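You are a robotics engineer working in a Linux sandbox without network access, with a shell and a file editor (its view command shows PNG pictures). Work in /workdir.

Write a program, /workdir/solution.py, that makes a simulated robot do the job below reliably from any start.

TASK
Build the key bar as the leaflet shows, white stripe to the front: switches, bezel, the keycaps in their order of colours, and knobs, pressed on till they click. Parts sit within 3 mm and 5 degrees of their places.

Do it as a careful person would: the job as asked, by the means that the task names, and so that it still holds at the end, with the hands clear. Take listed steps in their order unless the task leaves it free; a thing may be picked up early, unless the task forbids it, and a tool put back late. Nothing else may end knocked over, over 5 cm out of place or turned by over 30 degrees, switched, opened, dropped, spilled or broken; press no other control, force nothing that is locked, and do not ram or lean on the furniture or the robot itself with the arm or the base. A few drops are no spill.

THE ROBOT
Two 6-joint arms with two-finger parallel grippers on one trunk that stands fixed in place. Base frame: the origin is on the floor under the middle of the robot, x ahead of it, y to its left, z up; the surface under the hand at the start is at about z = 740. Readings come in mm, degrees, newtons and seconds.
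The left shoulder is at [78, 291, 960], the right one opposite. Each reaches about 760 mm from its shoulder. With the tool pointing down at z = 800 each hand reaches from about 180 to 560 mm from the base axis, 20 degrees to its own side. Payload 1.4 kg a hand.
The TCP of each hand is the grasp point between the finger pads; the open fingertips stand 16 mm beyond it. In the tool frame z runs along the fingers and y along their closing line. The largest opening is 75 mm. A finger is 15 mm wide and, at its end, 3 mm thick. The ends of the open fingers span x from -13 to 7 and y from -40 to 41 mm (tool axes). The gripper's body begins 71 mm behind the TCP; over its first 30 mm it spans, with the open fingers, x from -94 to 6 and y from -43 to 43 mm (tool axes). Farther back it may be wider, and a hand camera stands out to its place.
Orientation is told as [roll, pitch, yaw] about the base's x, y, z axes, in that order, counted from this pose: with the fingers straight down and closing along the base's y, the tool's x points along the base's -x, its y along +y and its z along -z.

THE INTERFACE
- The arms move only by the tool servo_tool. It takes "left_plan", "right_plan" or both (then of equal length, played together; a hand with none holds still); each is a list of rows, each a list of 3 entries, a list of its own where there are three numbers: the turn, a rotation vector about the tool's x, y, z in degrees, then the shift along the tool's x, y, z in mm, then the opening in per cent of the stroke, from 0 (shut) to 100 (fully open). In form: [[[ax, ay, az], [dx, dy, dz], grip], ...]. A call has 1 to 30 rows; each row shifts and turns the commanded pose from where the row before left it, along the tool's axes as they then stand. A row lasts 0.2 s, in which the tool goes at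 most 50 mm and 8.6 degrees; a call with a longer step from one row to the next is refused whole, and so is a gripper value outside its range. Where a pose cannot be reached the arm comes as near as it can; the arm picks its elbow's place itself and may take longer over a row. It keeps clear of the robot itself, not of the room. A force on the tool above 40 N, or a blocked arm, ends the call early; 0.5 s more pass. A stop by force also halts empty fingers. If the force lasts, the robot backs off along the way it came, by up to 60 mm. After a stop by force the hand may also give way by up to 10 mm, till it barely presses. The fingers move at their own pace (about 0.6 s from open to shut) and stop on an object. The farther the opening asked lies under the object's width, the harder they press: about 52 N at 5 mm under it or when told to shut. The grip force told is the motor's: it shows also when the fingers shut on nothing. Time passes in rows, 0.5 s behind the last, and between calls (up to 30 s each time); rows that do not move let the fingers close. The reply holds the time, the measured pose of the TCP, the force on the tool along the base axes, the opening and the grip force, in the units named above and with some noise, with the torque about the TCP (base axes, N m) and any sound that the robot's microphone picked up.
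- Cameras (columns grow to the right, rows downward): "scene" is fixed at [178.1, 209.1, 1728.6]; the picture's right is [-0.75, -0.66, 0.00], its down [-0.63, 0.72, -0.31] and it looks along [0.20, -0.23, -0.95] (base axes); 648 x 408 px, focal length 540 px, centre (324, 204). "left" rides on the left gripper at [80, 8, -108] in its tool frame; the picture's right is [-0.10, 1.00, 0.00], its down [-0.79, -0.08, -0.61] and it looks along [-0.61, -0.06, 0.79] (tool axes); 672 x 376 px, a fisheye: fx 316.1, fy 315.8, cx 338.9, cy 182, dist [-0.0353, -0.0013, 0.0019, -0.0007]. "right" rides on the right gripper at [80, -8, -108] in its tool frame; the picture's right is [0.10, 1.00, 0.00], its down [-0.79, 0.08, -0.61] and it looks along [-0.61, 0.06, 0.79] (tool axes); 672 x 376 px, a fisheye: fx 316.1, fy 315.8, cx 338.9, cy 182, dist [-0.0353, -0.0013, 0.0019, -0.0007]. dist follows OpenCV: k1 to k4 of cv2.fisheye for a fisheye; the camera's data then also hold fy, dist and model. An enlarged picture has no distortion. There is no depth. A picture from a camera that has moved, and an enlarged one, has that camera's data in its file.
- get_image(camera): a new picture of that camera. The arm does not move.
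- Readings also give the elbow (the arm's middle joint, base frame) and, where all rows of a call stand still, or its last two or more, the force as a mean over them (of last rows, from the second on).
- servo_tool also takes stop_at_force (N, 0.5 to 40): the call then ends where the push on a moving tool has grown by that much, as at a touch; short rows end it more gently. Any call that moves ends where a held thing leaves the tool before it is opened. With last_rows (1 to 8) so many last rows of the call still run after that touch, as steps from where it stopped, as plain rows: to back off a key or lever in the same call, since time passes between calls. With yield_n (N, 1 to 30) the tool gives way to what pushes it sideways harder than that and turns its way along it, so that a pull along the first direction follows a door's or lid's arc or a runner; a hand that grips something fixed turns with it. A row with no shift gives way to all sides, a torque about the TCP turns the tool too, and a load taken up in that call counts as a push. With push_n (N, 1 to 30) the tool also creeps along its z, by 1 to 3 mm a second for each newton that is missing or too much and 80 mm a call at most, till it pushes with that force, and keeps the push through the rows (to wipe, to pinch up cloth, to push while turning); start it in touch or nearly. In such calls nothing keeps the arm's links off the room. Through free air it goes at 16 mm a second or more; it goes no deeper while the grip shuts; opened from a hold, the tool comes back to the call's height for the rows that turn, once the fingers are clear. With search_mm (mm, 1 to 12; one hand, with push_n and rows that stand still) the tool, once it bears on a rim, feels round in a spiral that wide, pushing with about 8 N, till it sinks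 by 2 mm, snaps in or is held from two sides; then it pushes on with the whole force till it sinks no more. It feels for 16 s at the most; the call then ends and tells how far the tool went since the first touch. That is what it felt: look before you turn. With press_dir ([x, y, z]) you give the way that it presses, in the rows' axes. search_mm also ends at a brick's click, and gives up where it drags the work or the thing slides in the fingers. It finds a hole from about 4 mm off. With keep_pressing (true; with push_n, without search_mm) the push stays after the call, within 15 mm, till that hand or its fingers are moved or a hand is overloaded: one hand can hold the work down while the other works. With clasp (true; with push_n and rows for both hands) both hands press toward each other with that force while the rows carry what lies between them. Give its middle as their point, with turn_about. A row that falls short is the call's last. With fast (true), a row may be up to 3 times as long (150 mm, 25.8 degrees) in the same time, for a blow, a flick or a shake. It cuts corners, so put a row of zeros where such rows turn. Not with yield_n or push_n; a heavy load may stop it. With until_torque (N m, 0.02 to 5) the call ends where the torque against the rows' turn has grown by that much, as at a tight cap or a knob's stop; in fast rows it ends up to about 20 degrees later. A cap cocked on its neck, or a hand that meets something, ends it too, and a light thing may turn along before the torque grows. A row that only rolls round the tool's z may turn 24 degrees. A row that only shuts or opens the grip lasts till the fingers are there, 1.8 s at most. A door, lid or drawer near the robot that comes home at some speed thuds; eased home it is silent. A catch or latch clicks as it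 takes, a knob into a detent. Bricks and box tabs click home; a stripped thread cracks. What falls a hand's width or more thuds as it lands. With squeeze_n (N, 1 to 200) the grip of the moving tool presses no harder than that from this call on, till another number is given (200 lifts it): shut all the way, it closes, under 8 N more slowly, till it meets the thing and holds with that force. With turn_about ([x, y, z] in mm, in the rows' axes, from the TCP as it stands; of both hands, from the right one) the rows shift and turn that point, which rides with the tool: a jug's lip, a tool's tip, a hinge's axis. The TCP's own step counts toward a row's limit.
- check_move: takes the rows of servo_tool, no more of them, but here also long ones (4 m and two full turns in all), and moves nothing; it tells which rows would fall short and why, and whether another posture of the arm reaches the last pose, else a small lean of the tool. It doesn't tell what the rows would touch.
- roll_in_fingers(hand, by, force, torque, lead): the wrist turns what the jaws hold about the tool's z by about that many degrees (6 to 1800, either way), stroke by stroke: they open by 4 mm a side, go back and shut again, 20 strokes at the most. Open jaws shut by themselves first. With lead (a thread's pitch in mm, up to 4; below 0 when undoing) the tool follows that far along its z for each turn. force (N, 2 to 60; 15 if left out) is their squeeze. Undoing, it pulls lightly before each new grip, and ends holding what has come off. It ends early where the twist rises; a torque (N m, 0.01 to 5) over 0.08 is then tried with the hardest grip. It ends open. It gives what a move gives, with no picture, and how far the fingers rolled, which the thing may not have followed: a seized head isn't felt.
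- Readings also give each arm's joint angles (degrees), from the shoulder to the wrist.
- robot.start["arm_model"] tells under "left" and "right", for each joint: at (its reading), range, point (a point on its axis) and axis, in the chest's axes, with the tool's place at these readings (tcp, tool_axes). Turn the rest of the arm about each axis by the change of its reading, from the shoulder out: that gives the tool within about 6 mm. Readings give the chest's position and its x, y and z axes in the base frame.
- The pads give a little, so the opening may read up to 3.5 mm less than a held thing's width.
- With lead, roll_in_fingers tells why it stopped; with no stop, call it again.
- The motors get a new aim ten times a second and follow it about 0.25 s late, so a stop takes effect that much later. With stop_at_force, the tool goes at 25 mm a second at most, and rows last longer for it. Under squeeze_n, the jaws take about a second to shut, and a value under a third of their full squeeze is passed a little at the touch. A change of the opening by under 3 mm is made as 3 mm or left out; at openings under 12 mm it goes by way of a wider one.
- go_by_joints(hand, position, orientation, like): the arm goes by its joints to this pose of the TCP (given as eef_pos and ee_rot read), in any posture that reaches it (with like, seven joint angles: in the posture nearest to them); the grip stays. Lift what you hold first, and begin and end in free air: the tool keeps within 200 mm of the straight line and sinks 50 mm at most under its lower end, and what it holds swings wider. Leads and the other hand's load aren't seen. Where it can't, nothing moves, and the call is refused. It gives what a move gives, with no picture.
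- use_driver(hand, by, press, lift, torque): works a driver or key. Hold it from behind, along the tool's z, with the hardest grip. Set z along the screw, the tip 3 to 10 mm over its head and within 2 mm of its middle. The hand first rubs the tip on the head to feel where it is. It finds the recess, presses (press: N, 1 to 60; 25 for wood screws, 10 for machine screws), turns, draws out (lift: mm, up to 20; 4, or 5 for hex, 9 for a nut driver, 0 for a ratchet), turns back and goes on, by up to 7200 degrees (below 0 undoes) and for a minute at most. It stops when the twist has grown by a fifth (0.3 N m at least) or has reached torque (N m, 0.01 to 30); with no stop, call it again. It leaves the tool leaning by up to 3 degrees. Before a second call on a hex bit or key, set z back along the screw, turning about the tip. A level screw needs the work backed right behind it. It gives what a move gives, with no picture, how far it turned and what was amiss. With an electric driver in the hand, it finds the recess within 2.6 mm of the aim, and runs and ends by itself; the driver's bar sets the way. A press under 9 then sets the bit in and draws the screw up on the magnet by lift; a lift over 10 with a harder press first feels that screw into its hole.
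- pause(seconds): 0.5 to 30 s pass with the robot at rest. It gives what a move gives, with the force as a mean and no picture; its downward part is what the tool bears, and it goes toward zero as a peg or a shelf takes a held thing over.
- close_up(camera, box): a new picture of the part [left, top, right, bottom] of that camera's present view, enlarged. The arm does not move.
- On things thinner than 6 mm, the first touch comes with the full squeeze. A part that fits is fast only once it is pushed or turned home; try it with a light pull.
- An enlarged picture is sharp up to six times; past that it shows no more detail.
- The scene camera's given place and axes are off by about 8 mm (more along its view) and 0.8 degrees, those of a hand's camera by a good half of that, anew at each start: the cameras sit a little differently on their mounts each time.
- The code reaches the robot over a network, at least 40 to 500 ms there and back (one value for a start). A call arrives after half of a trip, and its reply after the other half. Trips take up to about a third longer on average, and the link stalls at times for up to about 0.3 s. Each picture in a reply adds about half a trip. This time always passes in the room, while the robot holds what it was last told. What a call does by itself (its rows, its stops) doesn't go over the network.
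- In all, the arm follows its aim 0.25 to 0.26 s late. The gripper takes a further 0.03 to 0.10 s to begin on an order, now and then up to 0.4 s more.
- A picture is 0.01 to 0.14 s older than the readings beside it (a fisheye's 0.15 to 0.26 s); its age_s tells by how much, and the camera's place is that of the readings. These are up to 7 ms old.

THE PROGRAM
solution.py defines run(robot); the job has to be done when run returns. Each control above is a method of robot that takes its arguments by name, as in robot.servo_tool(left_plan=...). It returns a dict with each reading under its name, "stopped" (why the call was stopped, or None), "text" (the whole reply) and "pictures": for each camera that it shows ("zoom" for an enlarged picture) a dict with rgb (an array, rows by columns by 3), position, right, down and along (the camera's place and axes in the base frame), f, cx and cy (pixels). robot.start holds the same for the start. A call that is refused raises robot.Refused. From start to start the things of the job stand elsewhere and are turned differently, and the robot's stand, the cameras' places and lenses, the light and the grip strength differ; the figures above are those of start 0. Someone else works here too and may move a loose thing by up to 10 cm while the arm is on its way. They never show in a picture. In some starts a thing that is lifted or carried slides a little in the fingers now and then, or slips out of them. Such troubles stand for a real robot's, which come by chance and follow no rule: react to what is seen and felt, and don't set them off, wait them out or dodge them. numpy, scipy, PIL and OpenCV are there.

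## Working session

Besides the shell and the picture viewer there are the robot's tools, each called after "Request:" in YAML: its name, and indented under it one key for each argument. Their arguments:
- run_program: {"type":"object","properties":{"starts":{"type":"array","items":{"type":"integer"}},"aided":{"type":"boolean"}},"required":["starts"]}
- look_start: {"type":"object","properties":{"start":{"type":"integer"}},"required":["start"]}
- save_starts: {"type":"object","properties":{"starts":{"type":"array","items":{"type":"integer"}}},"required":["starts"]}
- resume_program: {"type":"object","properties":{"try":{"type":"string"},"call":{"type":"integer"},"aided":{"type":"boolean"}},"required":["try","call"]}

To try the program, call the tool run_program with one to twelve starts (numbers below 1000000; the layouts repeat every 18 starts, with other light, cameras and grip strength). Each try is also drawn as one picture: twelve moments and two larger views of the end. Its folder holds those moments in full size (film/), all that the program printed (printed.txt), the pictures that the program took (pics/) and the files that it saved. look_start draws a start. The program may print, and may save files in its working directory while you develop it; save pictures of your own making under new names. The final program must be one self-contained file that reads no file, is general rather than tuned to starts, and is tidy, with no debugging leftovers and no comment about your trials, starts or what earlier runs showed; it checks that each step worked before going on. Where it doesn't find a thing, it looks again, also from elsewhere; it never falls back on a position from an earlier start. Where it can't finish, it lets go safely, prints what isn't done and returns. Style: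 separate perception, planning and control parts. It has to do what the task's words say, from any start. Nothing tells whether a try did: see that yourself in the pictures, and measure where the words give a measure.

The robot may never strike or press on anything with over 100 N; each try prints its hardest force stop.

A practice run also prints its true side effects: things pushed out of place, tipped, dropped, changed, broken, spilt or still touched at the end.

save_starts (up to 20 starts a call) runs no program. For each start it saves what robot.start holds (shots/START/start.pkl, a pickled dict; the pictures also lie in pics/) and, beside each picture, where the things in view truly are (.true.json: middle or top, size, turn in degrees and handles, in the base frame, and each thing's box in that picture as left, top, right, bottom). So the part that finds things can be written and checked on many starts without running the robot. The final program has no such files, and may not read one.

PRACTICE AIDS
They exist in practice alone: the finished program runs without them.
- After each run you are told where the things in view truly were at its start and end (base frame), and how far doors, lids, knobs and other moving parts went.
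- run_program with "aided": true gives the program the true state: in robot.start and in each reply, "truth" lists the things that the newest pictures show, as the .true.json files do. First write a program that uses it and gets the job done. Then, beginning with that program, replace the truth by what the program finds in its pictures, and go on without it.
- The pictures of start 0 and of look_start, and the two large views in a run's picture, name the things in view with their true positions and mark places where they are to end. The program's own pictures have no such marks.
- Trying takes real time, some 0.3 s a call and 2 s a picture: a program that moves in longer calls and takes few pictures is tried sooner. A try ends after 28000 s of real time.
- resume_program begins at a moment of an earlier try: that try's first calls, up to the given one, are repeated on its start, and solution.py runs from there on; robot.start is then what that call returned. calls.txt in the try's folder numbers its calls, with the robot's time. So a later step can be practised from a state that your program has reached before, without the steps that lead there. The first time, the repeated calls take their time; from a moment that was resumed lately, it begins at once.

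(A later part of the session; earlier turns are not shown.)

View /workdir/view/a.png

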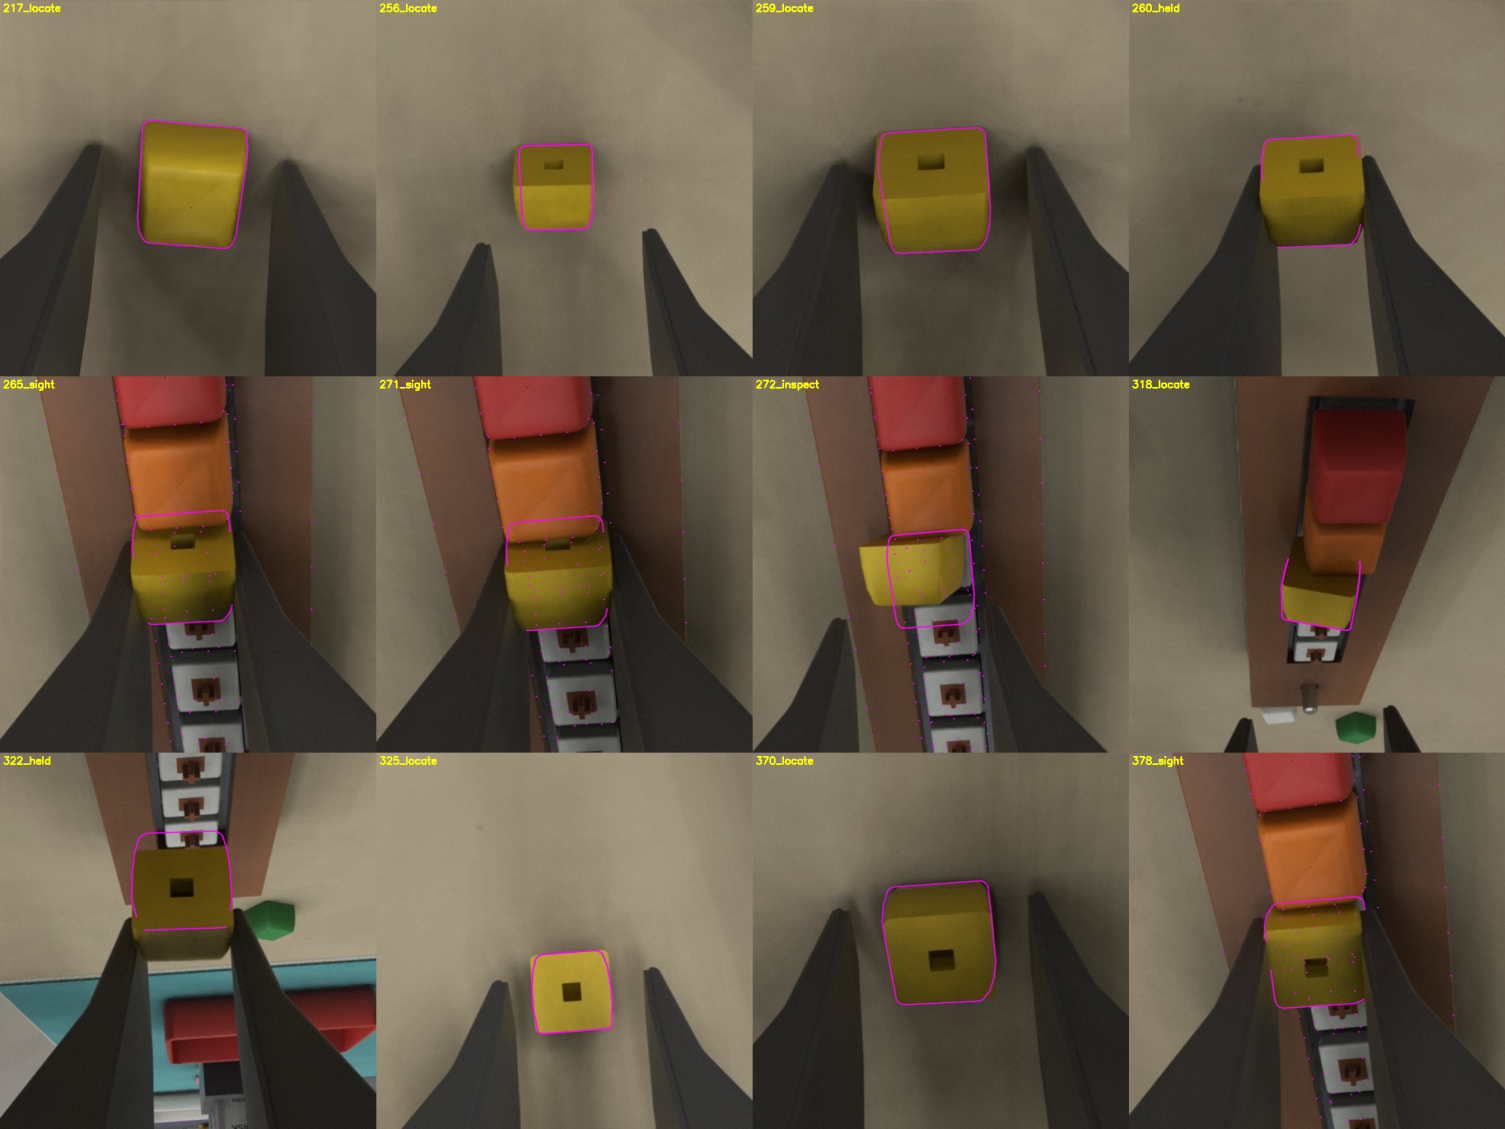

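```bash
cd /workdir && sed -n 1,122p src/b_kit.py; R=runs/054_start94; awk '/^SEAT 9/{f=1} f' $R/log.txt | grep -A1 "seen.*yellow" | grep -v '^--' | paste - - | sed 's/  */ /g' | cut -c1-130; ls $R/*_seen.pkl | wc -l; ls $R/pics | wc -l
```

```text
# ======================================================================================
# The kit: the parts' shapes, grips and seats, and the gripper's shape
# ======================================================================================

TABLE, HOLDER = 740.0, 752.6
BAR_LENGTH, BAR_WIDTH, CASE_HEIGHT = 204.0, 48.0, 20.0
PITCH = 19.05
SOCKETS = (np.arange(6) - 2.5) * PITCH
SHAFTS = (-80.0, 80.0)
STRIPE_TO_FRONT = -90.0
ANY_CHANGE = (0, 0, 0)
CAP_CUES = dict(red=(0.1, -1, -0.4), orange=(0, -0.7, -0.7), yellow=(-0.1, 0, -1),
                green=(0.1, 1, -0.3), blue=(0.1, -0.2, 1), white=(-0.35, 0.3, 1))


class Shape:
    """Edges to look for, each with a cue (the change of Lab colour from inside to outside),
    and convex solids that hide what lies behind them."""

    def __init__(self):
        self.lines, self.outlined, self.solids = [], [], []

    def add_line(self, points, cue, closed=True, facing=None):
        """A line of fixed edges; with facing, it shows only from that side."""
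        points = np.asarray(points, float)
        starts, ends = (points, np.roll(points, -1, 0)) if closed else (points[:-1], points[1:])
        self.lines.append((starts, ends, unit(cue), facing))
        return self

    def add_body(self, vertices, cue=None, solid=True):
        """A convex body; with a cue, its outline against the background is looked for."""
        vertices = np.vstack(vertices)
        if cue is not None:
            self.outlined.append((vertices, unit(cue)))
        if solid:
            self.solids.append((vertices, np.unique(ConvexHull(vertices).equations.round(3), axis=0)))
        return self

    def add_shape(self, other, pose):
        axes = pose[:3, :3]
        self.lines += [(carry(pose, starts), carry(pose, ends), cue, None if facing is None else axes @ facing)
                       for starts, ends, cue, facing in other.lines]
        self.outlined += [(carry(pose, vertices), cue) for vertices, cue in other.outlined]
        self.solids += [(carry(pose, vertices), planes @ inverse(pose)) for vertices, planes in other.solids]
        return self

    def uncued(self):
        """The same shape, with any change of colour taken for an edge."""
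        shape, cue = Shape(), unit(ANY_CHANGE)
        shape.lines = [(starts, ends, cue, facing) for starts, ends, _, facing in self.lines]
        shape.outlined, shape.solids = [(vertices, cue) for vertices, _ in self.outlined], self.solids
        return shape

    @property
    def corners(self):
        return np.vstack([vertices for vertices, _ in self.solids])

    @property
    def middle(self):
        return (self.corners.min(0) + self.corners.max(0)) / 2

    def edges_seen_from(self, eye):
        edges = [(starts, ends, cue) for starts, ends, cue, facing in self.lines
                 if facing is None or (eye - starts[0]) @ facing > 0]
        for vertices, cue in self.outlined:
            along = unit(vertices.mean(0) - eye)
            right = unit(np.cross(along, np.eye(3)[np.argmin(np.abs(along))]))
            local = (vertices - eye) @ np.array([right, np.cross(along, right), along]).T
            flat = (1000 * local[:, :2] / np.maximum(local[:, 2:], 1.0)).astype(np.float32)
            outline = vertices[cv2.convexHull(flat, clockwise=True, returnPoints=False)[:, 0]]
            edges.append((outline, np.roll(outline, -1, 0), cue))
        return (np.vstack([starts for starts, _, _ in edges]), np.vstack([ends for _, ends, _ in edges]),
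                np.vstack([np.tile(cue, (len(starts), 1)) for starts, _, cue in edges]))


def case_shape(covered):
    """Origin: the middle of the top; the stripe is on the side at -y. Covered by the bezel, its top does not show."""
    shape = Shape().add_body([rectangle(BAR_LENGTH, BAR_WIDTH, z) for z in (-CASE_HEIGHT, 0)])
    for x in SHAFTS:
        shape.add_body([circle(2.96, 0, x), circle(2.96, 16.2, x), circle(2.16, 17, x)], ANY_CHANGE)
    if not covered:
        shape.add_line(rectangle(BAR_LENGTH, BAR_WIDTH, 0), (0, 0, 1))
        for x in SOCKETS:
            shape.add_line(rectangle(14.33, 14.33, 0, x), (0.7, 0.6, -0.4))
    return shape


def bezel_shape(cue, top):
    """Origin: the middle of the underside; its rounded upper edges show at the height `top`."""
    faces = (0, top)
    shape = Shape().add_body([rectangle(BAR_LENGTH, BAR_WIDTH, z) for z in faces], cue, solid=False)
    shape.add_line(rectangle(117.2, 20.5, top), ANY_CHANGE)
    for x in SHAFTS:
        shape.add_line(circle(3.4, 6, x), (0.8, 0.3, 0.4))
    for side in (-1, 1):
        shape.add_body([rectangle(43.4, BAR_WIDTH, z, side * 80.3) for z in faces])
        shape.add_body([rectangle(BAR_LENGTH, 13.75, z) + (0, side * 17.125, 0) for z in faces])
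    return shape


def switch_shape(sunk):
    """Origin: under the middle of the flange. Sunk in a tray or socket, its base does not show."""
    housing = ((14.55, 0.86, 1.7), (14.55, 0.86, 5.8), (14.15, 0.66, 6.28), (13.15, 0.26, 6.48))
    base = ((12.6, 0.8, -4.6), (13.8, 0.8, -3.6), (13.8, 0.8, 0.3))
    shape = Shape().add_body([rounded_square(*level) for level in housing], (-0.7, 0.4, 0.5) if sunk else ANY_CHANGE)
    shape.add_body([rectangle(15.55, 15.55, z) for z in (0.3, 1.7)], (1, 0, 0))
    shape.add_line(rectangle(6.45, 6.45, 6.58), (0.7, -0.5, -0.5), facing=UP)
    shape.add_body([rectangle(*arm, z) for arm in ((4, 1.2), (1.2, 4)) for z in (6.48, 10)])
    return shape if sunk else shape.add_body([rounded_square(*level) for level in base], (1, 0, 0))


def cap_shape(cue):
    """Origin: the middle of the underside."""
    levels = ((18.12, 1.48, 0), (17.92, 1.48, 5.14), (17.15, 1.44, 9.25), (15.7, 1.41, 12.34), (14.16, 1.0, 13.21))
    return Shape().add_body([rounded_square(*level) for level in levels], cue)


def knob_shape():
    """Origin: the middle of the underside."""
    shape = Shape().add_body([circle(10.93, z, count=40) for z in (0, 15.9)], (1, 0, 0.3))
    return shape.add_line(circle(10.4, 16.4, count=40), (-1, 0, 0), facing=UP)

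 seen [471.63 44.53] 740.0 yellow keycap -> yellow keycap 1.0 91 95	 > 222_seen
 seen [469.25 47. ] 740.0 yellow keycap -> yellow keycap 0.97 95 5	 > 228_seen
 seen [383. 23.75] 740.0 yellow keycap -> yellow keycap 0.9 59 58	 > 278_seen
 seen [381.5 29. ] 740.0 yellow keycap -> yellow keycap 0.92 61 74	 > 283_seen
 seen [366.5 23. ] 740.0 yellow keycap -> yellow keycap 0.7 54 58	 > 289_seen
 seen [383. 83.] 740.0 yellow keycap -> yellow keycap 0.64 60 1	 > 301_seen
 seen [381.5 68. ] 740.0 yellow keycap -> yellow keycap 0.82 78 144	 > 304_seen
 seen [371.75 83. ] 740.0 yellow keycap -> yellow keycap 0.91 82 166	 > 309_seen
 seen [374.75 72.5 ] 740.0 yellow keycap -> yellow keycap 0.97 88 74	 > 311_seen
 seen [471.5 76.25] 740.0 yellow keycap -> yellow keycap 0.76 71 1	 > 329_seen
 seen [471.81 73.74] 740.0 yellow keycap -> yellow keycap 0.8 69 1	 > 341_seen
15
638
```

```bash
cd /workdir && ls && wc -l src/*.py && cat src/b_kit.py
```

```text
__pycache__
build.py
cmp.py
dev.py
devhooks.py
e1.py
e2.py
e3.py
e4.py
ed.py
expA.py
exp_pick.py
fit0.py
kin.py
lg.sh
lib.py
lib_ctx3.py
models0.py
mont.py
only_survey.py
p1.py
p11.py
p12.py
p13.py
p14.py
p15.py
p2.py
p3.py
pics
plan_test.py
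runs
shots
solution.py
src
src_ctx10
src_ctx11
src_ctx12
src_ctx3
src_ctx5
src_ctx6
src_ctx8
src_ctx9
st.py
st0.pkl
st1.pkl
st2.pkl
st3.pkl
st4.pkl
st5.pkl
st6.pkl
start0
state.pkl
sysid.pkl
t1.py
t10.py
t11.py
t12.py
t13.py
t14.py
t15.py
t16.py
t17.py
t18.py
t19.py
t2.py
t20.py
t21.py
t22.py
t23.py
t24.py
t25.py
t26.py
t27.py
t28.py
t29.py
t3.py
t30.py
t31.py
t32.py
t33.py
t34.py
t35.py
t36.py
t37.py
t38.py
t39.py
t4.py
t40.py
t41.py
t42.py
t43.py
t44.py
t45.py
t46.py
t47.py
t48.py
t49.py
t5.py
t50.py
t51.py
t52.py
t53.py
t54.py
t55.py
t56.py
t57.py
t58.py
t59.py
t6.py
t60.py
t61.py
t62.py
t63.py
t64.py
t65.py
t7.py
t8.py
t9.py
view
x_bezel.py
x_bezel2.py
x_empty.py
x_reach.py
x_sync.py
   144 src/a_geometry.py
   250 src/b_kit.py
   236 src/c_vision.py
   164 src/d_topview.py
   406 src/e_things.py
   182 src/f_kinematics.py
   329 src/g_planner.py
   236 src/h_hand.py
   527 src/i_job.py
  2474 total
# ======================================================================================
# The kit: the parts' shapes, grips and seats, and the gripper's shape
# ======================================================================================

TABLE, HOLDER = 740.0, 752.6
BAR_LENGTH, BAR_WIDTH, CASE_HEIGHT = 204.0, 48.0, 20.0
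PITCH = 19.05
SOCKETS = (np.arange(6) - 2.5) * PITCH
SHAFTS = (-80.0, 80.0)
STRIPE_TO_FRONT = -90.0
ANY_CHANGE = (0, 0, 0)
CAP_CUES = dict(red=(0.1, -1, -0.4), orange=(0, -0.7, -0.7), yellow=(-0.1, 0, -1),
                green=(0.1, 1, -0.3), blue=(0.1, -0.2, 1), white=(-0.35, 0.3, 1))


class Shape:
    """Edges to look for, each with a cue (the change of Lab colour from inside to outside),
    and convex solids that hide what lies behind them."""

    def __init__(self):
        self.lines, self.outlined, self.solids = [], [], []

    def add_line(self, points, cue, closed=True, facing=None):
        """A line of fixed edges; with facing, it shows only from that side."""
        points = np.asarray(points, float)
        starts, ends = (points, np.roll(points, -1, 0)) if closed else (points[:-1], points[1:])
        self.lines.append((starts, ends, unit(cue), facing))
        return self

    def add_body(self, vertices, cue=None, solid=True):
        """A convex body; with a cue, its outline against the background is looked for."""
        vertices = np.vstack(vertices)
        if cue is not None:
            self.outlined.append((vertices, unit(cue)))
        if solid:
            self.solids.append((vertices, np.unique(ConvexHull(vertices).equations.round(3), axis=0)))
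        return self

    def add_shape(self, other, pose):
        axes = pose[:3, :3]
        self.lines += [(carry(pose, starts), carry(pose, ends), cue, None if facing is None else axes @ facing)
                       for starts, ends, cue, facing in other.lines]
        self.outlined += [(carry(pose, vertices), cue) for vertices, cue in other.outlined]
        self.solids += [(carry(pose, vertices), planes @ inverse(pose)) for vertices, planes in other.solids]
        return self

    def uncued(self):
        """The same shape, with any change of colour taken for an edge."""
        shape, cue = Shape(), unit(ANY_CHANGE)
        shape.lines = [(starts, ends, cue, facing) for starts, ends, _, facing in self.lines]
        shape.outlined, shape.solids = [(vertices, cue) for vertices, _ in self.outlined], self.solids
        return shape

    @property
    def corners(self):
        return np.vstack([vertices for vertices, _ in self.solids])

    @property
    def middle(self):
        return (self.corners.min(0) + self.corners.max(0)) / 2

    def edges_seen_from(self, eye):
        edges = [(starts, ends, cue) for starts, ends, cue, facing in self.lines
                 if facing is None or (eye - starts[0]) @ facing > 0]
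        for vertices, cue in self.outlined:
            along = unit(vertices.mean(0) - eye)
            right = unit(np.cross(along, np.eye(3)[np.argmin(np.abs(along))]))
            local = (vertices - eye) @ np.array([right, np.cross(along, right), along]).T
            flat = (1000 * local[:, :2] / np.maximum(local[:, 2:], 1.0)).astype(np.float32)
            outline = vertices[cv2.convexHull(flat, clockwise=True, returnPoints=False)[:, 0]]
            edges.append((outline, np.roll(outline, -1, 0), cue))
        return (np.vstack([starts for starts, _, _ in edges]), np.vstack([ends for _, ends, _ in edges]),
                np.vstack([np.tile(cue, (len(starts), 1)) for starts, _, cue in edges]))


def case_shape(covered):
    """Origin: the middle of the top; the stripe is on the side at -y. Covered by the bezel, its top does not show."""
    shape = Shape().add_body([rectangle(BAR_LENGTH, BAR_WIDTH, z) for z in (-CASE_HEIGHT, 0)])
    for x in SHAFTS:
        shape.add_body([circle(2.96, 0, x), circle(2.96, 16.2, x), circle(2.16, 17, x)], ANY_CHANGE)
    if not covered:
        shape.add_line(rectangle(BAR_LENGTH, BAR_WIDTH, 0), (0, 0, 1))
        for x in SOCKETS:
            shape.add_line(rectangle(14.33, 14.33, 0, x), (0.7, 0.6, -0.4))
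    return shape


def bezel_shape(cue, top):
    """Origin: the middle of the underside; its rounded upper edges show at the height `top`."""
    faces = (0, top)
    shape = Shape().add_body([rectangle(BAR_LENGTH, BAR_WIDTH, z) for z in faces], cue, solid=False)
    shape.add_line(rectangle(117.2, 20.5, top), ANY_CHANGE)
    for x in SHAFTS:
        shape.add_line(circle(3.4, 6, x), (0.8, 0.3, 0.4))
    for side in (-1, 1):
        shape.add_body([rectangle(43.4, BAR_WIDTH, z, side * 80.3) for z in faces])
        shape.add_body([rectangle(BAR_LENGTH, 13.75, z) + (0, side * 17.125, 0) for z in faces])
    return shape


def switch_shape(sunk):
    """Origin: under the middle of the flange. Sunk in a tray or socket, its base does not show."""
    housing = ((14.55, 0.86, 1.7), (14.55, 0.86, 5.8), (14.15, 0.66, 6.28), (13.15, 0.26, 6.48))
    base = ((12.6, 0.8, -4.6), (13.8, 0.8, -3.6), (13.8, 0.8, 0.3))
    shape = Shape().add_body([rounded_square(*level) for level in housing], (-0.7, 0.4, 0.5) if sunk else ANY_CHANGE)
    shape.add_body([rectangle(15.55, 15.55, z) for z in (0.3, 1.7)], (1, 0, 0))
    shape.add_line(rectangle(6.45, 6.45, 6.58), (0.7, -0.5, -0.5), facing=UP)
    shape.add_body([rectangle(*arm, z) for arm in ((4, 1.2), (1.2, 4)) for z in (6.48, 10)])
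    return shape if sunk else shape.add_body([rounded_square(*level) for level in base], (1, 0, 0))


def cap_shape(cue):
    """Origin: the middle of the underside."""
    levels = ((18.12, 1.48, 0), (17.92, 1.48, 5.14), (17.15, 1.44, 9.25), (15.7, 1.41, 12.34), (14.16, 1.0, 13.21))
    return Shape().add_body([rounded_square(*level) for level in levels], cue)


def knob_shape():
    """Origin: the middle of the underside."""
    shape = Shape().add_body([circle(10.93, z, count=40) for z in (0, 15.9)], (1, 0, 0.3))
    return shape.add_line(circle(10.4, 16.4, count=40), (-1, 0, 0), facing=UP)


def gripper_shape(width):
    """In the tool's frame, with the fingers that far apart."""
    outline = [(-36.1, 0, -20), (-4, 0, 16), (7, 0, 16), (7, 2.4, 16.25), (7, 3, 15), (7, 7.65, -11), (7, 15.6, -30)]
    waist = [(7, 0, -11), (7, 7.65, -11), (-28, 0, -11), (-28, 7.65, -11)]
    tip = [(-4, 0, 16), (7, 0, 16), (7, 3, 16), (-4, 3, 16)]
    root = [(7, 0, -56), (7, 27, -56), (-85, 0, -45), (-85, 27, -56)]
    shape = Shape().add_body([rectangle(105, 150, z, -45) for z in (-56, -140)])
    for side in (-1, 1):
        edge, lower, upper = ((np.array(points) + (0, width / 2, 0)) * (1, side, 1)
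                              for points in (outline, tip + waist, waist + root))
        shape.add_line(edge[::-side], (1, 0, 0), closed=False).add_body([lower]).add_body([upper])
    return shape


def gripper_points(width):
    """Points on those parts of the fingers, the body and the camera that could touch something first,
    and on the camera's line of sight."""
    depths = np.array([16, 12, 8, 3, -3, -11, -20, -30])
    backs, thicknesses = -4 - (16 - depths) * 0.89, np.interp(-depths, (-16, 11, 30), (3, 7.65, 15.6))
    finger = np.vstack([lattice(np.linspace(back, 7, 3), (width / 2, width / 2 + thickness), [depth])
                        for depth, back, thickness in zip(depths, backs, thicknesses)])
    body = np.vstack([lattice([back], np.linspace(-45, 45, 7), [depth])
                      for back, depth in ((-58, -40), (-70, -50), (-82, -56), (-94, -57), (-94, -75))])
    camera = carry(shift(80, 0, -108) @ turn(y=-37.6), lattice((-12, 12), (-22, -8, 8, 22), (-24, 0)))
    sight = np.outer(np.linspace(0.25, 0.85, 7), (80, 0, -108))
    return np.vstack([finger, finger * (1, -1, 1), body, camera, sight])


@dataclass
class Hold:
    """A pair of faces to grip: where along x, at which turns about z, how wide, and between which heights.
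    A final hold also serves to put the part in its place. The fingers open wider by the play.
    A finger in a slot keeps to the camera's side by the leeway, and may land that much aside and deeper."""
    x: float
    turns: tuple
    width: float
    heights: tuple
    final: bool = True
    play: float = 13.0
    cost: float = 0.0
    leeway: float = 0.0


@dataclass(eq=False)
class Kind:
    """A kind of part.

    It looks the same after each period of a turn about z, and can also lie tipped by the given angles.
    Over its seat it comes to rest at the height `perch` if it misses, is safely in below `entry` and within
    `snug` of the bar's midline, and waits to be pressed home at `proud`.
    It may look otherwise `on_holder` and when it is `sunk` in its seat, and may have one `hue` all over.
    """
    name: str
    shape: Shape
    period: float
    holds: list
    tipped: tuple = ()
    perch: float = 0.0
    entry: float = 0.0
    proud: float = 0.0
    snug: float = 2.2
    on_holder: Shape = None
    sunk: Shape = None
    hue: str = None

    @property
    def long(self):
        return self.period == 180

    @property
    def round(self):
        return self.period < 90

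    @property
    def askew(self):
        """Turns that cover the ways in which it can lie propped on something."""
        if self.long:
            return [turn(x=roll) for roll in (-30, -15, 15, 30)] + [turn(y=pitch) for pitch in (-7, 7)]
        spins = [0] if self.round else (-30, 0, 30)
        return [turn(y=tip) @ turn(z=spin) for tip in range(25, 170, 23) for spin in spins]

    def shape_on(self, support):
        return self.on_holder if self.on_holder and support > TABLE + 1 else self.shape


QUARTERS = (0, 90, 180, 270)
CASE = Kind("case", case_shape(False), 180,
            [Hold(x, (0, 180), BAR_WIDTH, (-14, 0), x == 0, cost=abs(x) / 50) for x in (0, -25, 25)]
            + [Hold(x, (90, 270), 6, (3, 16), False, cost=0.5) for x in SHAFTS])
BEZEL = Kind("bezel", bezel_shape((0.3, -1, -0.2), 5.3), 180,
             [Hold(0, (0, 180), BAR_WIDTH, (1.5, 6))]
             + [Hold(x, (90, 270), 43.4, (0.8, 6), False, cost=0.5, leeway=3.5) for x in (-80.3, 80.3)],
             perch=17, entry=15, proud=1.2, on_holder=bezel_shape(ANY_CHANGE, 6))
SWITCH = Kind("switch", switch_shape(False), 90, [Hold(0, QUARTERS, 14.55, (2.8, 6.5))], (78, 97, 143),
              perch=5, entry=3.6, proud=1.3, on_holder=switch_shape(True), sunk=switch_shape(True))
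KNOB = Kind("knob", knob_shape(), 15, [Hold(0, tuple(range(0, 360, 15)), 21.8, (5, 15))], (90, 180),
            perch=10.3, entry=8.5, proud=1.5)
CAPS = {colour: Kind(f"{colour} keycap", cap_shape(cue), 90, [Hold(0, QUARTERS, 18, (2.5, 8))], (95, 180),
                     perch=3.9, entry=2.6, proud=1.3, snug=0.6, hue=colour.replace("white", "grey"))
        for colour, cue in CAP_CUES.items()}


@dataclass(eq=False)
class Seat:
    """The place of one part, in the case's frame."""
    kind: Kind
    pose: np.ndarray

    @property
    def shape(self):
        return self.kind.sunk or self.kind.shape


# The leaflet's steps; with the stripe to the front, the keycaps run from left to right.
SEATS = ([Seat(SWITCH, shift(x)) for x in SOCKETS] + [Seat(BEZEL, shift())]
         + [Seat(cap, shift(x, 0, 6.6)) for cap, x in zip(CAPS.values(), SOCKETS)]
         + [Seat(KNOB, shift(x, 0, 6.7)) for x in SHAFTS])


def bar_shape(seats):
    """The case with parts on these seats; a switch under its keycap does not show."""
    shape = case_shape(any(seat.kind is BEZEL for seat in seats))
    capped = [seat.pose[0, 3] for seat in seats if seat.kind in CAPS.values()]
    for seat in seats:
        if not (seat.kind is SWITCH and seat.pose[0, 3] in capped):
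            shape.add_shape(seat.shape, seat.pose)
    return shape
```

```bash
cd /workdir && cat src/e_things.py
```

```text
# ======================================================================================
# Perception: recognising things, and measuring them from near
# ======================================================================================

@dataclass(eq=False)
class Thing:
    """A part that lies loose, or the case with what has been fitted to it."""
    kind: Kind
    shape: Shape
    pose: np.ndarray
    support: float

    @property
    def upright(self):
        return self.kind.long or tilt_of(self.pose) < 25

    @property
    def propped(self):
        return self.kind.long and tilt_of(self.pose) > 7

    @property
    def middle(self):
        return carry(self.pose, self.shape.middle)

    @property
    def corners(self):
        return carry(self.pose, self.shape.corners)

    @property
    def bottom(self):
        return self.corners[:, 2].min()

    @property
    def frame(self):
        """The frame for its grips: level with the thing's own y, at its origin or, if it is tipped,
        under its middle. A propped thing's leans with it."""
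        position = self.pose[:3, 3] if self.upright else (*self.middle[:2], self.bottom)
        return self.pose if self.propped else make_pose(position, (0, 0, bearing(self.pose[:3, 1]) - 90))

    def resting_pose(self, eye):
        """The pose in which it looks the same from the eye and rests on its support."""
        pose = levelled(self.pose) if self.upright and not self.propped else self.pose
        return settled(self.shape, pose, eye, self.support)

    @property
    def holds(self):
        """A thing that does not lie level is gripped wherever the fingers get at it, to be set down anew."""
        if self.propped:
            return [replace(hold, heights=(np.interp(share, (0, 1), hold.heights), hold.heights[1]), final=False,
                            play=play, cost=hold.cost + 2 * share + 20 / play)
                    for hold in self.kind.holds for share in (0, 0.35) for play in (12, 21)]
        if self.upright:
            return self.kind.holds
        top, width, length = np.ptp(self.corners[:, 2]), self.kind.holds[0].width, np.ptp(self.shape.corners[:, 2])
        bands = [(2.5, 13), (top - 7.5, top)]
        across = [Hold(0, (0, 180), width, band, False, cost=index) for index, band in enumerate(bands)]
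        endwise = [Hold(0, (90, 270), length, band, False, cost=2 + index) for index, band in enumerate(bands)]
        return across[:1 if self.kind.round else 2] + endwise * (abs(tilt_of(self.pose) - 90) < 20)


def settled(shape, pose, eye, support):
    """The pose slid along the line of sight till the shape rests at the support's height."""
    ray = carry(pose, shape.middle) - eye
    gap = carry(pose, shape.corners)[:, 2].min() - support
    return shift(*(-ray * gap / ray[2])) @ pose


def spun_level(kind, pose):
    """Of the poses in which a tipped thing looks the same, the one whose y lies most level."""
    spins = [pose @ turn(z=angle) for angle in range(0, 360, 1 if kind.round else kind.period)]
    return pose if kind.long or not 20 < tilt_of(pose) < 170 else min(spins, key=lambda spun: spun[2, 0])


def convincing(fit, kind):
    return fit.support > 0.55 and fit.length > (200 if kind.long else 25)


def vetted(picture, fit, kind, points, blockers):
    """A middling fit of a part of one hue counts only if the picture shows that hue at these points."""
    if kind.hue is None or fit.support > 0.85:
        return fit
    masks = hue_masks(tints(sample(picture.rgb, picture.project(points)[None]))[0, :, :2] - TAN)
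    agrees, shown = masks[kind.hue] | (kind.hue == "grey") & masks["mat"], unhidden(picture.eye, points, blockers)
    log("   hue", kind.name, round(fit.support, 2), (agrees & shown).sum(), shown.sum())  #DEV
    return fit if (agrees & shown).sum() >= 0.3 * shown.sum() else Fit(fit.pose)


def try_as(picture, patch, thing, leans, blockers):
    """Fits the thing to the patch, upright or in any of these leans; a long one's height is in doubt, too."""
    shape, kind = thing.shape, thing.kind
    yaws = (-5, 0, 5) if kind.long else range(0, 360 if leans else kind.period, 20 if len(leans) > 3 else 15)
    heights = thing.support + np.array((-28, -14, 0, 14, 28) if kind.long else [0])
    guesses = [settled(shape, patch.pose @ turn(z=yaw) @ lean @ shift(*-shape.middle), picture.eye, height)
               for lean in leans or [turn()] for yaw in yaws for height in heights]
    prior = prior_of((20, 20, 10), (8, 8, 10) if leans else (3, 3, 10))
    count = 3 + 3 * kind.long + min(len(leans), 4)
    fit = search_shape(picture, shape, guesses, prior, blockers, 21 if kind.long else 9, count)
    for reach in (4, 1) if kind.long else (1,):
        if fit.support > 0.4:
            fit = better(fit_shape(picture, shape, fit.pose, prior, blockers, reach), fit, 1.05)
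    return fit


def recognise(picture, patch, shape_of_bar, blockers, disturbed):
    """The thing that explains the patch best, with its fit. Upright things are tried first, then tipped
    ones, and if things may have been disturbed, those that lie askew; these have to fit clearly better."""
    trials = ([(kind, [], False) for kind in patch.kinds]
              + [(kind, [turn(y=tip) for tip in kind.tipped], False) for kind in patch.kinds if kind.tipped]
              + [(kind, kind.askew, True) for kind in patch.kinds if disturbed])
    thing, best = None, Fit(patch.pose)
    for kind, leans, askew in trials:
        if best.support > (0.7 if leans and tilt_of(best.pose) < 7 else 0.78 if askew else 0.85):
            break
        support = TABLE if kind is CASE else patch.support
        shape = shape_of_bar if kind is CASE else kind.shape if leans or kind.long else kind.shape_on(support)
        fit = try_as(picture, patch, Thing(kind, shape, patch.pose, support), leans, blockers)
        if convincing(fit, kind) and fit.merit > best.merit * (1.15 if askew else 1) and fit.support > 0.62 * askew:
            fit.pose = spun_level(kind, fit.pose)
            thing, best = Thing(kind, shape, fit.pose, support), fit
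    log("   seen", patch.pose[:2, 3], patch.support, patch.kinds[0].name, "->", thing and thing.kind.name, round(best.support, 2), round(best.length), round(tilt_of(best.pose)))  #DEV
    shot("seen", picture, [(thing.shape, best.pose)] if thing else [(Shape().add_line(rectangle(*patch.size, 0), UP), patch.pose)], blockers, best.support < 0.7, patch=patch)  #DEV
    return thing and (thing, best)


def stripe_evidence(picture, case, blockers):
    """Up to 1 if the stripe is where this pose of the case has it, down to -1 if it is on the other side."""
    eye = carry(inverse(case), picture.eye)
    side = np.sign(eye[1])
    points = carry(case, lattice((-10.2, -3.5), [side * BAR_WIDTH / 2], np.arange(-45, 46, 3))[:, ::-1])
    pixels = picture.project(points)
    shown = (picture.contains(pixels) & unhidden(picture.eye, points, blockers)).reshape(2, -1).all(0)
    slant = (abs(eye[1]) - BAR_WIDTH / 2) / norm(eye)
    if slant < 0.27 or slant * picture.scale_at(case[:3, 3]) < 0.45 or shown.mean() < 0.5:
        return 0.0
    stripe, above = sample(picture.colours(), pixels.reshape(2, -1, 2))[:, shown, 0]
    log("   stripe", side, round(slant, 2), np.median(stripe), np.median(above), slant * picture.scale_at(case[:3, 3]))  #DEV
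    return float(-side * np.interp(np.median(stripe / np.maximum(above, 1)), (1.01, 1.05, 1.15, 1.28), (-1, 0, 0, 1)))


def find_again(picture, thing, blockers, radius):
    """Fits a thing that should lie within that radius of where it was last seen.
    The bar looks much the same a key farther on; that is believed only if it fits clearly better."""
    kind = thing.kind
    turning = radius >= 5 and not (kind.round and thing.upright)
    guesses = swivelled(thing.pose, np.array([-1, 0, 1] if turning else [0]) * (radius / 4 if kind.long else 10))
    lean = 0.7 if thing.upright and not thing.propped else 4
    fit = Fit(thing.pose)
    for lifts, height, count in (([0], 1.2, 3), ((-4, -2, 0, 2, 4), 6, 9)):
        if fit.support < 0.7:
            lifted = [shift(z=lift) @ guess for guess in guesses for lift in lifts]
            prior = prior_of((radius, radius, height), (lean, lean, 1 + radius / 2))
            prior += kind.round * prior_of((np.inf,) * 3, (np.inf, np.inf, 0.05), thing.pose)
            fit = better(fit, search_shape(picture, thing.shape, lifted, prior, blockers, radius, count), 1.1)
    if kind is CASE and radius >= 5:
        rivals = [search_shape(picture, thing.shape, [fit.pose @ shift(PITCH * keys)], prior, blockers, 3, 1)
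                  for keys in (-2, -1, 1, 2)]
        log("   rivals", np.array([rival.merit / max(fit.merit, 1) for rival in rivals]))  #DEV
        fit = better(fit, max(rivals, key=lambda rival: rival.merit), 1.3)
    return vetted(picture, fit, kind, carry(fit.pose, kind.shape.middle + lattice(*[(-4, 0, 4)] * 3)), blockers)


def believed(thing, fitted, eye, point):
    """The fitted pose; but a thing that is seen edge-on shows only the direction to that point of it,
    and keeps its distance and its turn."""
    if eye[2] > thing.corners[:, 2].max() + 20:
        return fitted
    ray = unit(carry(fitted @ inverse(thing.pose), point) - eye)
    return shift(*(eye + ray * norm(point - eye) - point)) @ thing.pose


def follow_bar(picture, shape, pose, blockers):
    """Fits the bar in a near picture, taken a small move after the last."""
    fit = fit_shape(picture, shape, pose, prior_of((1.2, 1.2, 0.6), (0.4, 0.4, 0.7)), blockers, 2.5)
    if fit.support < 0.75:
        prior = prior_of((4, 3, 1.2), (0.5, 0.5, 1))
        fit = better(fit, search_shape(picture, shape, [pose], prior, blockers, 7, 5), 1.1)
    return fit


def squared(shape, held):
    """The pose of a held shape once the fingers have turned its nearest axis into their closing line."""
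    axis = max(held[:3, :3].T, key=lambda axis: abs(axis[1]))
    across = np.cross(axis * np.sign(axis[1]), (0, 1, 0))
    middle = carry(held, shape.middle)
    return make_pose(middle, unit(across) * np.degrees(np.arcsin(norm(across)))) @ shift(*-middle) @ held


@dataclass
class Miss:
    """How far a part is from its place on the bar: level in all, across the bar, and above."""
    aside: float
    across: float
    height: float


def miss_of(kind, place, pose):
    """The miss of a part at this pose in the bar's frame; of a long one, at its worse end."""
    points = lattice(SHAFTS if kind.long else [0], [0], [0])
    misses = carry(pose, points) - carry(place, points)
    return Miss(np.linalg.norm(misses[:, :2], axis=1).max(), np.abs(misses[:, 1]).max(), misses[:, 2].max())


def height_on_seat(picture, seat, rest, case, blockers):
    """How high over the seat its part lies, or None if it is not there; `rest` is the bar's shape without it."""
    shape = seat.shape
    prior = prior_of((2, 2, 1), (0.7, 0.7, 1))
    base = fit_shape(picture, rest, case, prior, blockers + [(shape, case @ seat.pose)], 2.5)
    case = base.pose if base.support > 0.5 else case
    place = case @ seat.pose
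    fit = fit_shape(picture, shape, place, prior_of((0.5, 0.5, 2), (1, 1, 2)), blockers + [(rest, case)])
    fit = vetted(picture, fit, seat.kind, carry(place, lattice((-2, 0, 2), (-2, 0, 2), [0])), blockers)
    miss = miss_of(seat.kind, seat.pose, inverse(case) @ fit.pose)
    across_sight = norm(np.cross((fit.pose - place)[:3, 3], unit(place[:3, 3] - picture.eye)))
    log("   inspect", seat.kind.name, outer_step(seat.pose, inverse(case) @ fit.pose), round(fit.support, 2), round(fit.length), "bar", round(base.support, 2))  #DEV
    shot("inspect", picture, [(shape, fit.pose), (rest, base.pose)], blockers)  #DEV
    return miss.height if fit.support > 0.56 and (miss.aside < 2 or across_sight < 2 and not seat.kind.long) else None


def find_in_hand(picture, shape, tool, held, blockers):
    """Fits a held part; tells also whether it has slid away from where it was held.
    In the hand's shadow its colour may not show."""
    prior = prior_of((0.25, 0.25, 0.25), (0.7, 0.7, 1.5), tool)
    steady = fit_shape(picture, shape, tool @ held, prior, blockers, 1.0)
    if steady.support < 0.55:
        steady = better(steady, fit_shape(picture, shape.uncued(), tool @ held, prior, blockers, 1.0), 2.0)
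    if steady.support > 0.8:
        return steady, False
    ways = [tool[:3, 2]] + [-UP] * bool(tool[2, 2] > -0.97)
    guesses = [shift(*way * slide) @ tool @ held for way in ways for slide in range(-4, 15, 2)]
    slid = search_shape(picture, shape, guesses, prior_of((1, 0.3, 1.5), (0.7, 3, 1.5), tool), blockers, 2.5, 5)
    credible = slid.support > 0.6 or norm((slid.pose - steady.pose)[:3, 3]) < 6
    return (slid, True) if credible and slid.merit > 1.3 * steady.merit + 3 else (steady, False)


# ======================================================================================
# Perception: the scene as a whole
# ======================================================================================

@dataclass(eq=False)
class Sighting:
    """A thing as one view shows it; `seen` is its pose in the tool's frame."""
    thing: Thing
    fit: Fit
    seen: np.ndarray
    stripe: float
    picture: Picture

    @property
    def rank(self):
        return self.fit.support ** 3 * self.picture.scale_at(self.thing.middle)

    def doubt(self, long, small):
        """The covariance of an error along the line of sight, as that share of the distance."""
        along = (self.thing.middle - self.picture.eye) * (long if self.thing.kind.long else small)
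        return np.outer(along, along)

    def bottom_by(self, sightings):
        """The height of the thing's lowest corner, by where the lines of sight to it cross."""
        thing = self.thing
        same = [other for other in sightings
                if other.thing.kind is thing.kind and norm(other.thing.middle - thing.middle) < 25]
        weights = [np.linalg.inv(4 * np.eye(3) + other.doubt(0.005, 0.03)) for other in same]
        middle = np.linalg.solve(sum(weights), sum(weight @ other.thing.middle for weight, other in zip(weights, same)))
        return thing.bottom + middle[2] - thing.middle[2]


@dataclass(eq=False)
class View:
    """A hand camera's whole picture with the things recognised in it."""
    hand: object
    read_joints: np.ndarray
    picture: Picture
    gripper: Shape
    sightings: list = field(default_factory=list)

    def top_view(self):
        """Places the picture and its things by the hand's present calibration."""
        tool = self.hand.arm.forward(self.read_joints + self.hand.offsets)
        self.picture.pose = tool @ self.hand.mount
        for sighting in self.sightings:
            sighting.thing.pose = tool @ sighting.seen
        return TopView(self.picture, [(self.gripper, tool)])


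class Scene:
    """The case (`bar`), the loose parts, the heights of all else, and the mat's free ground.

    `stripe` tells how sure it is that the case's stripe is where its pose has it.
    """

    def __init__(self, views, seats):
        """The seats are those that hold their parts."""
        masks, edges = False, []
        for view in views:
            top = view.top_view()
            masks |= np.array([top.seen, top.masks["mat"], top.masks["pink"], top.paper, top.foreign])
            edges.append(top.front_edge())
        seen, mat, pink, paper, foreign = masks
        holders = footprint(*(GRID[part] for part in regions(smoothed(smoothed(pink & ~mat, 0, 6), 34, 20), 1000)))
        sightings = sorted((sighting for view in views for sighting in view.sightings), key=lambda found: -found.rank)
        for sighting, bottom in [(sighting, sighting.bottom_by(sightings)) for sighting in sightings]:
            log("   bottom", sighting.thing.kind.name, sighting.thing.middle, round(sighting.thing.bottom, 1), round(bottom, 1))  #DEV
            self.put_down(sighting.thing, sighting.picture.eye, bottom, holders)
        self.bar, self.stripe = self.turned_by_stripe([found for found in sightings if found.thing.kind is CASE])
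        self.loose = []
        for sighting in sightings:
            if self.is_new(sighting, seats) and not (foreign | paper)[cells_of(sighting.thing.middle)]:
                self.loose.append(sighting.thing)
        self.fixtures = self.fixture_heights(seen & ~mat, holders, paper)
        self.ground = smoothed(seen, 30, 0) & ~grown(foreign, 10) & (GRID[..., 0] > self.front_edge(edges) + 5)

    @staticmethod
    def put_down(thing, eye, bottom, holders):
        """Moves a sighted thing along the line of sight onto the table, a holder, or whatever else it lies on."""
        kind = thing.kind
        if thing.upright and not kind.long:
            inside = [holders[cells_of(carry(settled(kind.shape, thing.pose, eye, height), kind.shape.middle))]
                      for height in (TABLE, HOLDER)]
            level, doubt = HOLDER if any(inside) else TABLE, 15
        else:
            on_holder = kind is BEZEL and not thing.propped and bottom > (TABLE + HOLDER) / 2
            level, doubt = HOLDER if on_holder else TABLE, 9 if kind.long else 5
        thing.support = level if bottom < level + doubt else bottom
        if thing.upright and kind is not CASE:
            thing.shape = kind.shape_on(thing.support)
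        thing.pose = thing.resting_pose(eye)

    @staticmethod
    def turned_by_stripe(sightings):
        """The best sighting of the case, turned as the stripe tells, and how clearly it does."""
        if not sightings:
            return None, 0.0
        bar = sightings[0].thing
        along = bar.pose[:3, 0]
        evidence = sum(sighting.stripe * np.sign(sighting.thing.pose[:3, 0] @ along) for sighting in sightings)
        bar.pose = bar.pose @ turn(z=180 * (evidence < 0))
        return bar, abs(evidence)

    def is_new(self, sighting, seats):
        """Whether this is a loose part that has not been listed yet. Over the bar, a part has to lie
        on top of it, and is not loose if it stands on a seat."""
        thing, bar, eye = sighting.thing, self.bar, sighting.picture.eye
        wanted = any(seat.kind is thing.kind for seat in SEATS if seat not in seats)
        listed = any(other.kind is thing.kind not in (SWITCH, KNOB) or norm(other.middle[:2] - thing.middle[:2]) < 15
                     for other in self.loose)
        if listed or not wanted:
            return False
        if bar is None or bar.propped:
            return True
        if thing.support < bar.pose[2, 3] - 6 and unhidden(eye, thing.middle[None], [(bar.shape, bar.pose)])[0]:
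            return True
        ray = unit(thing.middle - eye)
        beside = [norm(np.cross(carry(bar.pose @ seat.pose, seat.kind.shape.middle) - eye, ray)) for seat in seats]
        seated = min(beside, default=np.inf) < (8 if thing.upright or sighting.fit.support < 0.75 else 0)
        return thing.bottom > bar.pose[2, 3] - 6 and sighting.fit.support > 0.7 and not seated

    def fixture_heights(self, not_mat, holders, paper):
        """The heights of the holders with their low borders, of the leaflet, and of what is not known."""
        things = footprint(*(thing.corners for thing in self.things))
        high = ~grown(~holders, 8) | footprint(
            *(thing.corners for thing in self.loose if thing.kind is BEZEL and thing.support == HOLDER))
        unknown = smoothed(not_mat & ~grown(things | holders, 20), 0, 10)
        paper = paper & ~things
        return np.select([paper, unknown, high, holders],
                         [TABLE + 15 + 2 * distances_to(~paper), TABLE + 18, HOLDER - 0.6, TABLE + 4],
                         TABLE).astype(np.float32)

    @property
    def things(self):
        return self.loose + ([self.bar] if self.bar else [])

    def front_edge(self, edges):
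        """Where the table begins; if that does not show clearly, at the nearest of the things."""
        clearness, edge = max(edges, key=lambda found: found[0])
        middles = np.array([thing.middle for thing in self.things] + [GRID[-1, 0]])
        log("   edge", round(clearness, 2), np.mean(edge))  #DEV
        if clearness < 0.05 or (middles[:, 0] < edge[cells_of(middles)[1]] - 10).any():
            return middles[:, 0].min() - 10
        return edge

    def note_seat(self, seat, height=None):
        """Notes that no part lies loose on the seat or, with a height, that its part does, that high over it."""
        place, shape = self.bar.pose @ seat.pose, seat.shape
        self.loose = [thing for thing in self.loose if thing.kind is not seat.kind
                      or norm((thing.middle - carry(place, shape.middle))[:2]) > 12]
        if height is not None:
            pose = shift(z=max(height, 0)) @ place
            self.loose.append(Thing(seat.kind, shape, pose, carry(pose, shape.corners)[:, 2].min()))

    def avoid(self, points):
        """Notes that something unknown lies under these points."""
        self.fixtures = np.maximum(self.fixtures, footprint(points) * np.float32(TABLE + 18))

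    def heights(self, without=()):
        """The height at each cell, with these things left out."""
        heights = self.fixtures.copy()
        for thing in set(self.things) - set(without):
            for vertices, _ in thing.shape.solids:
                corners = carry(thing.pose, vertices)
                heights = np.maximum(heights, footprint(corners) * np.float32(corners[:, 2].max()))
        return heights

    def room_on_mat(self, without, edge_bonus):
        """How far each cell is from the nearest obstacle; the mat's edge may be that much nearer."""
        room = np.minimum(distances_to(self.heights(without) > TABLE + 1), distances_to(~self.ground) + edge_bonus)
        return room * self.ground
```

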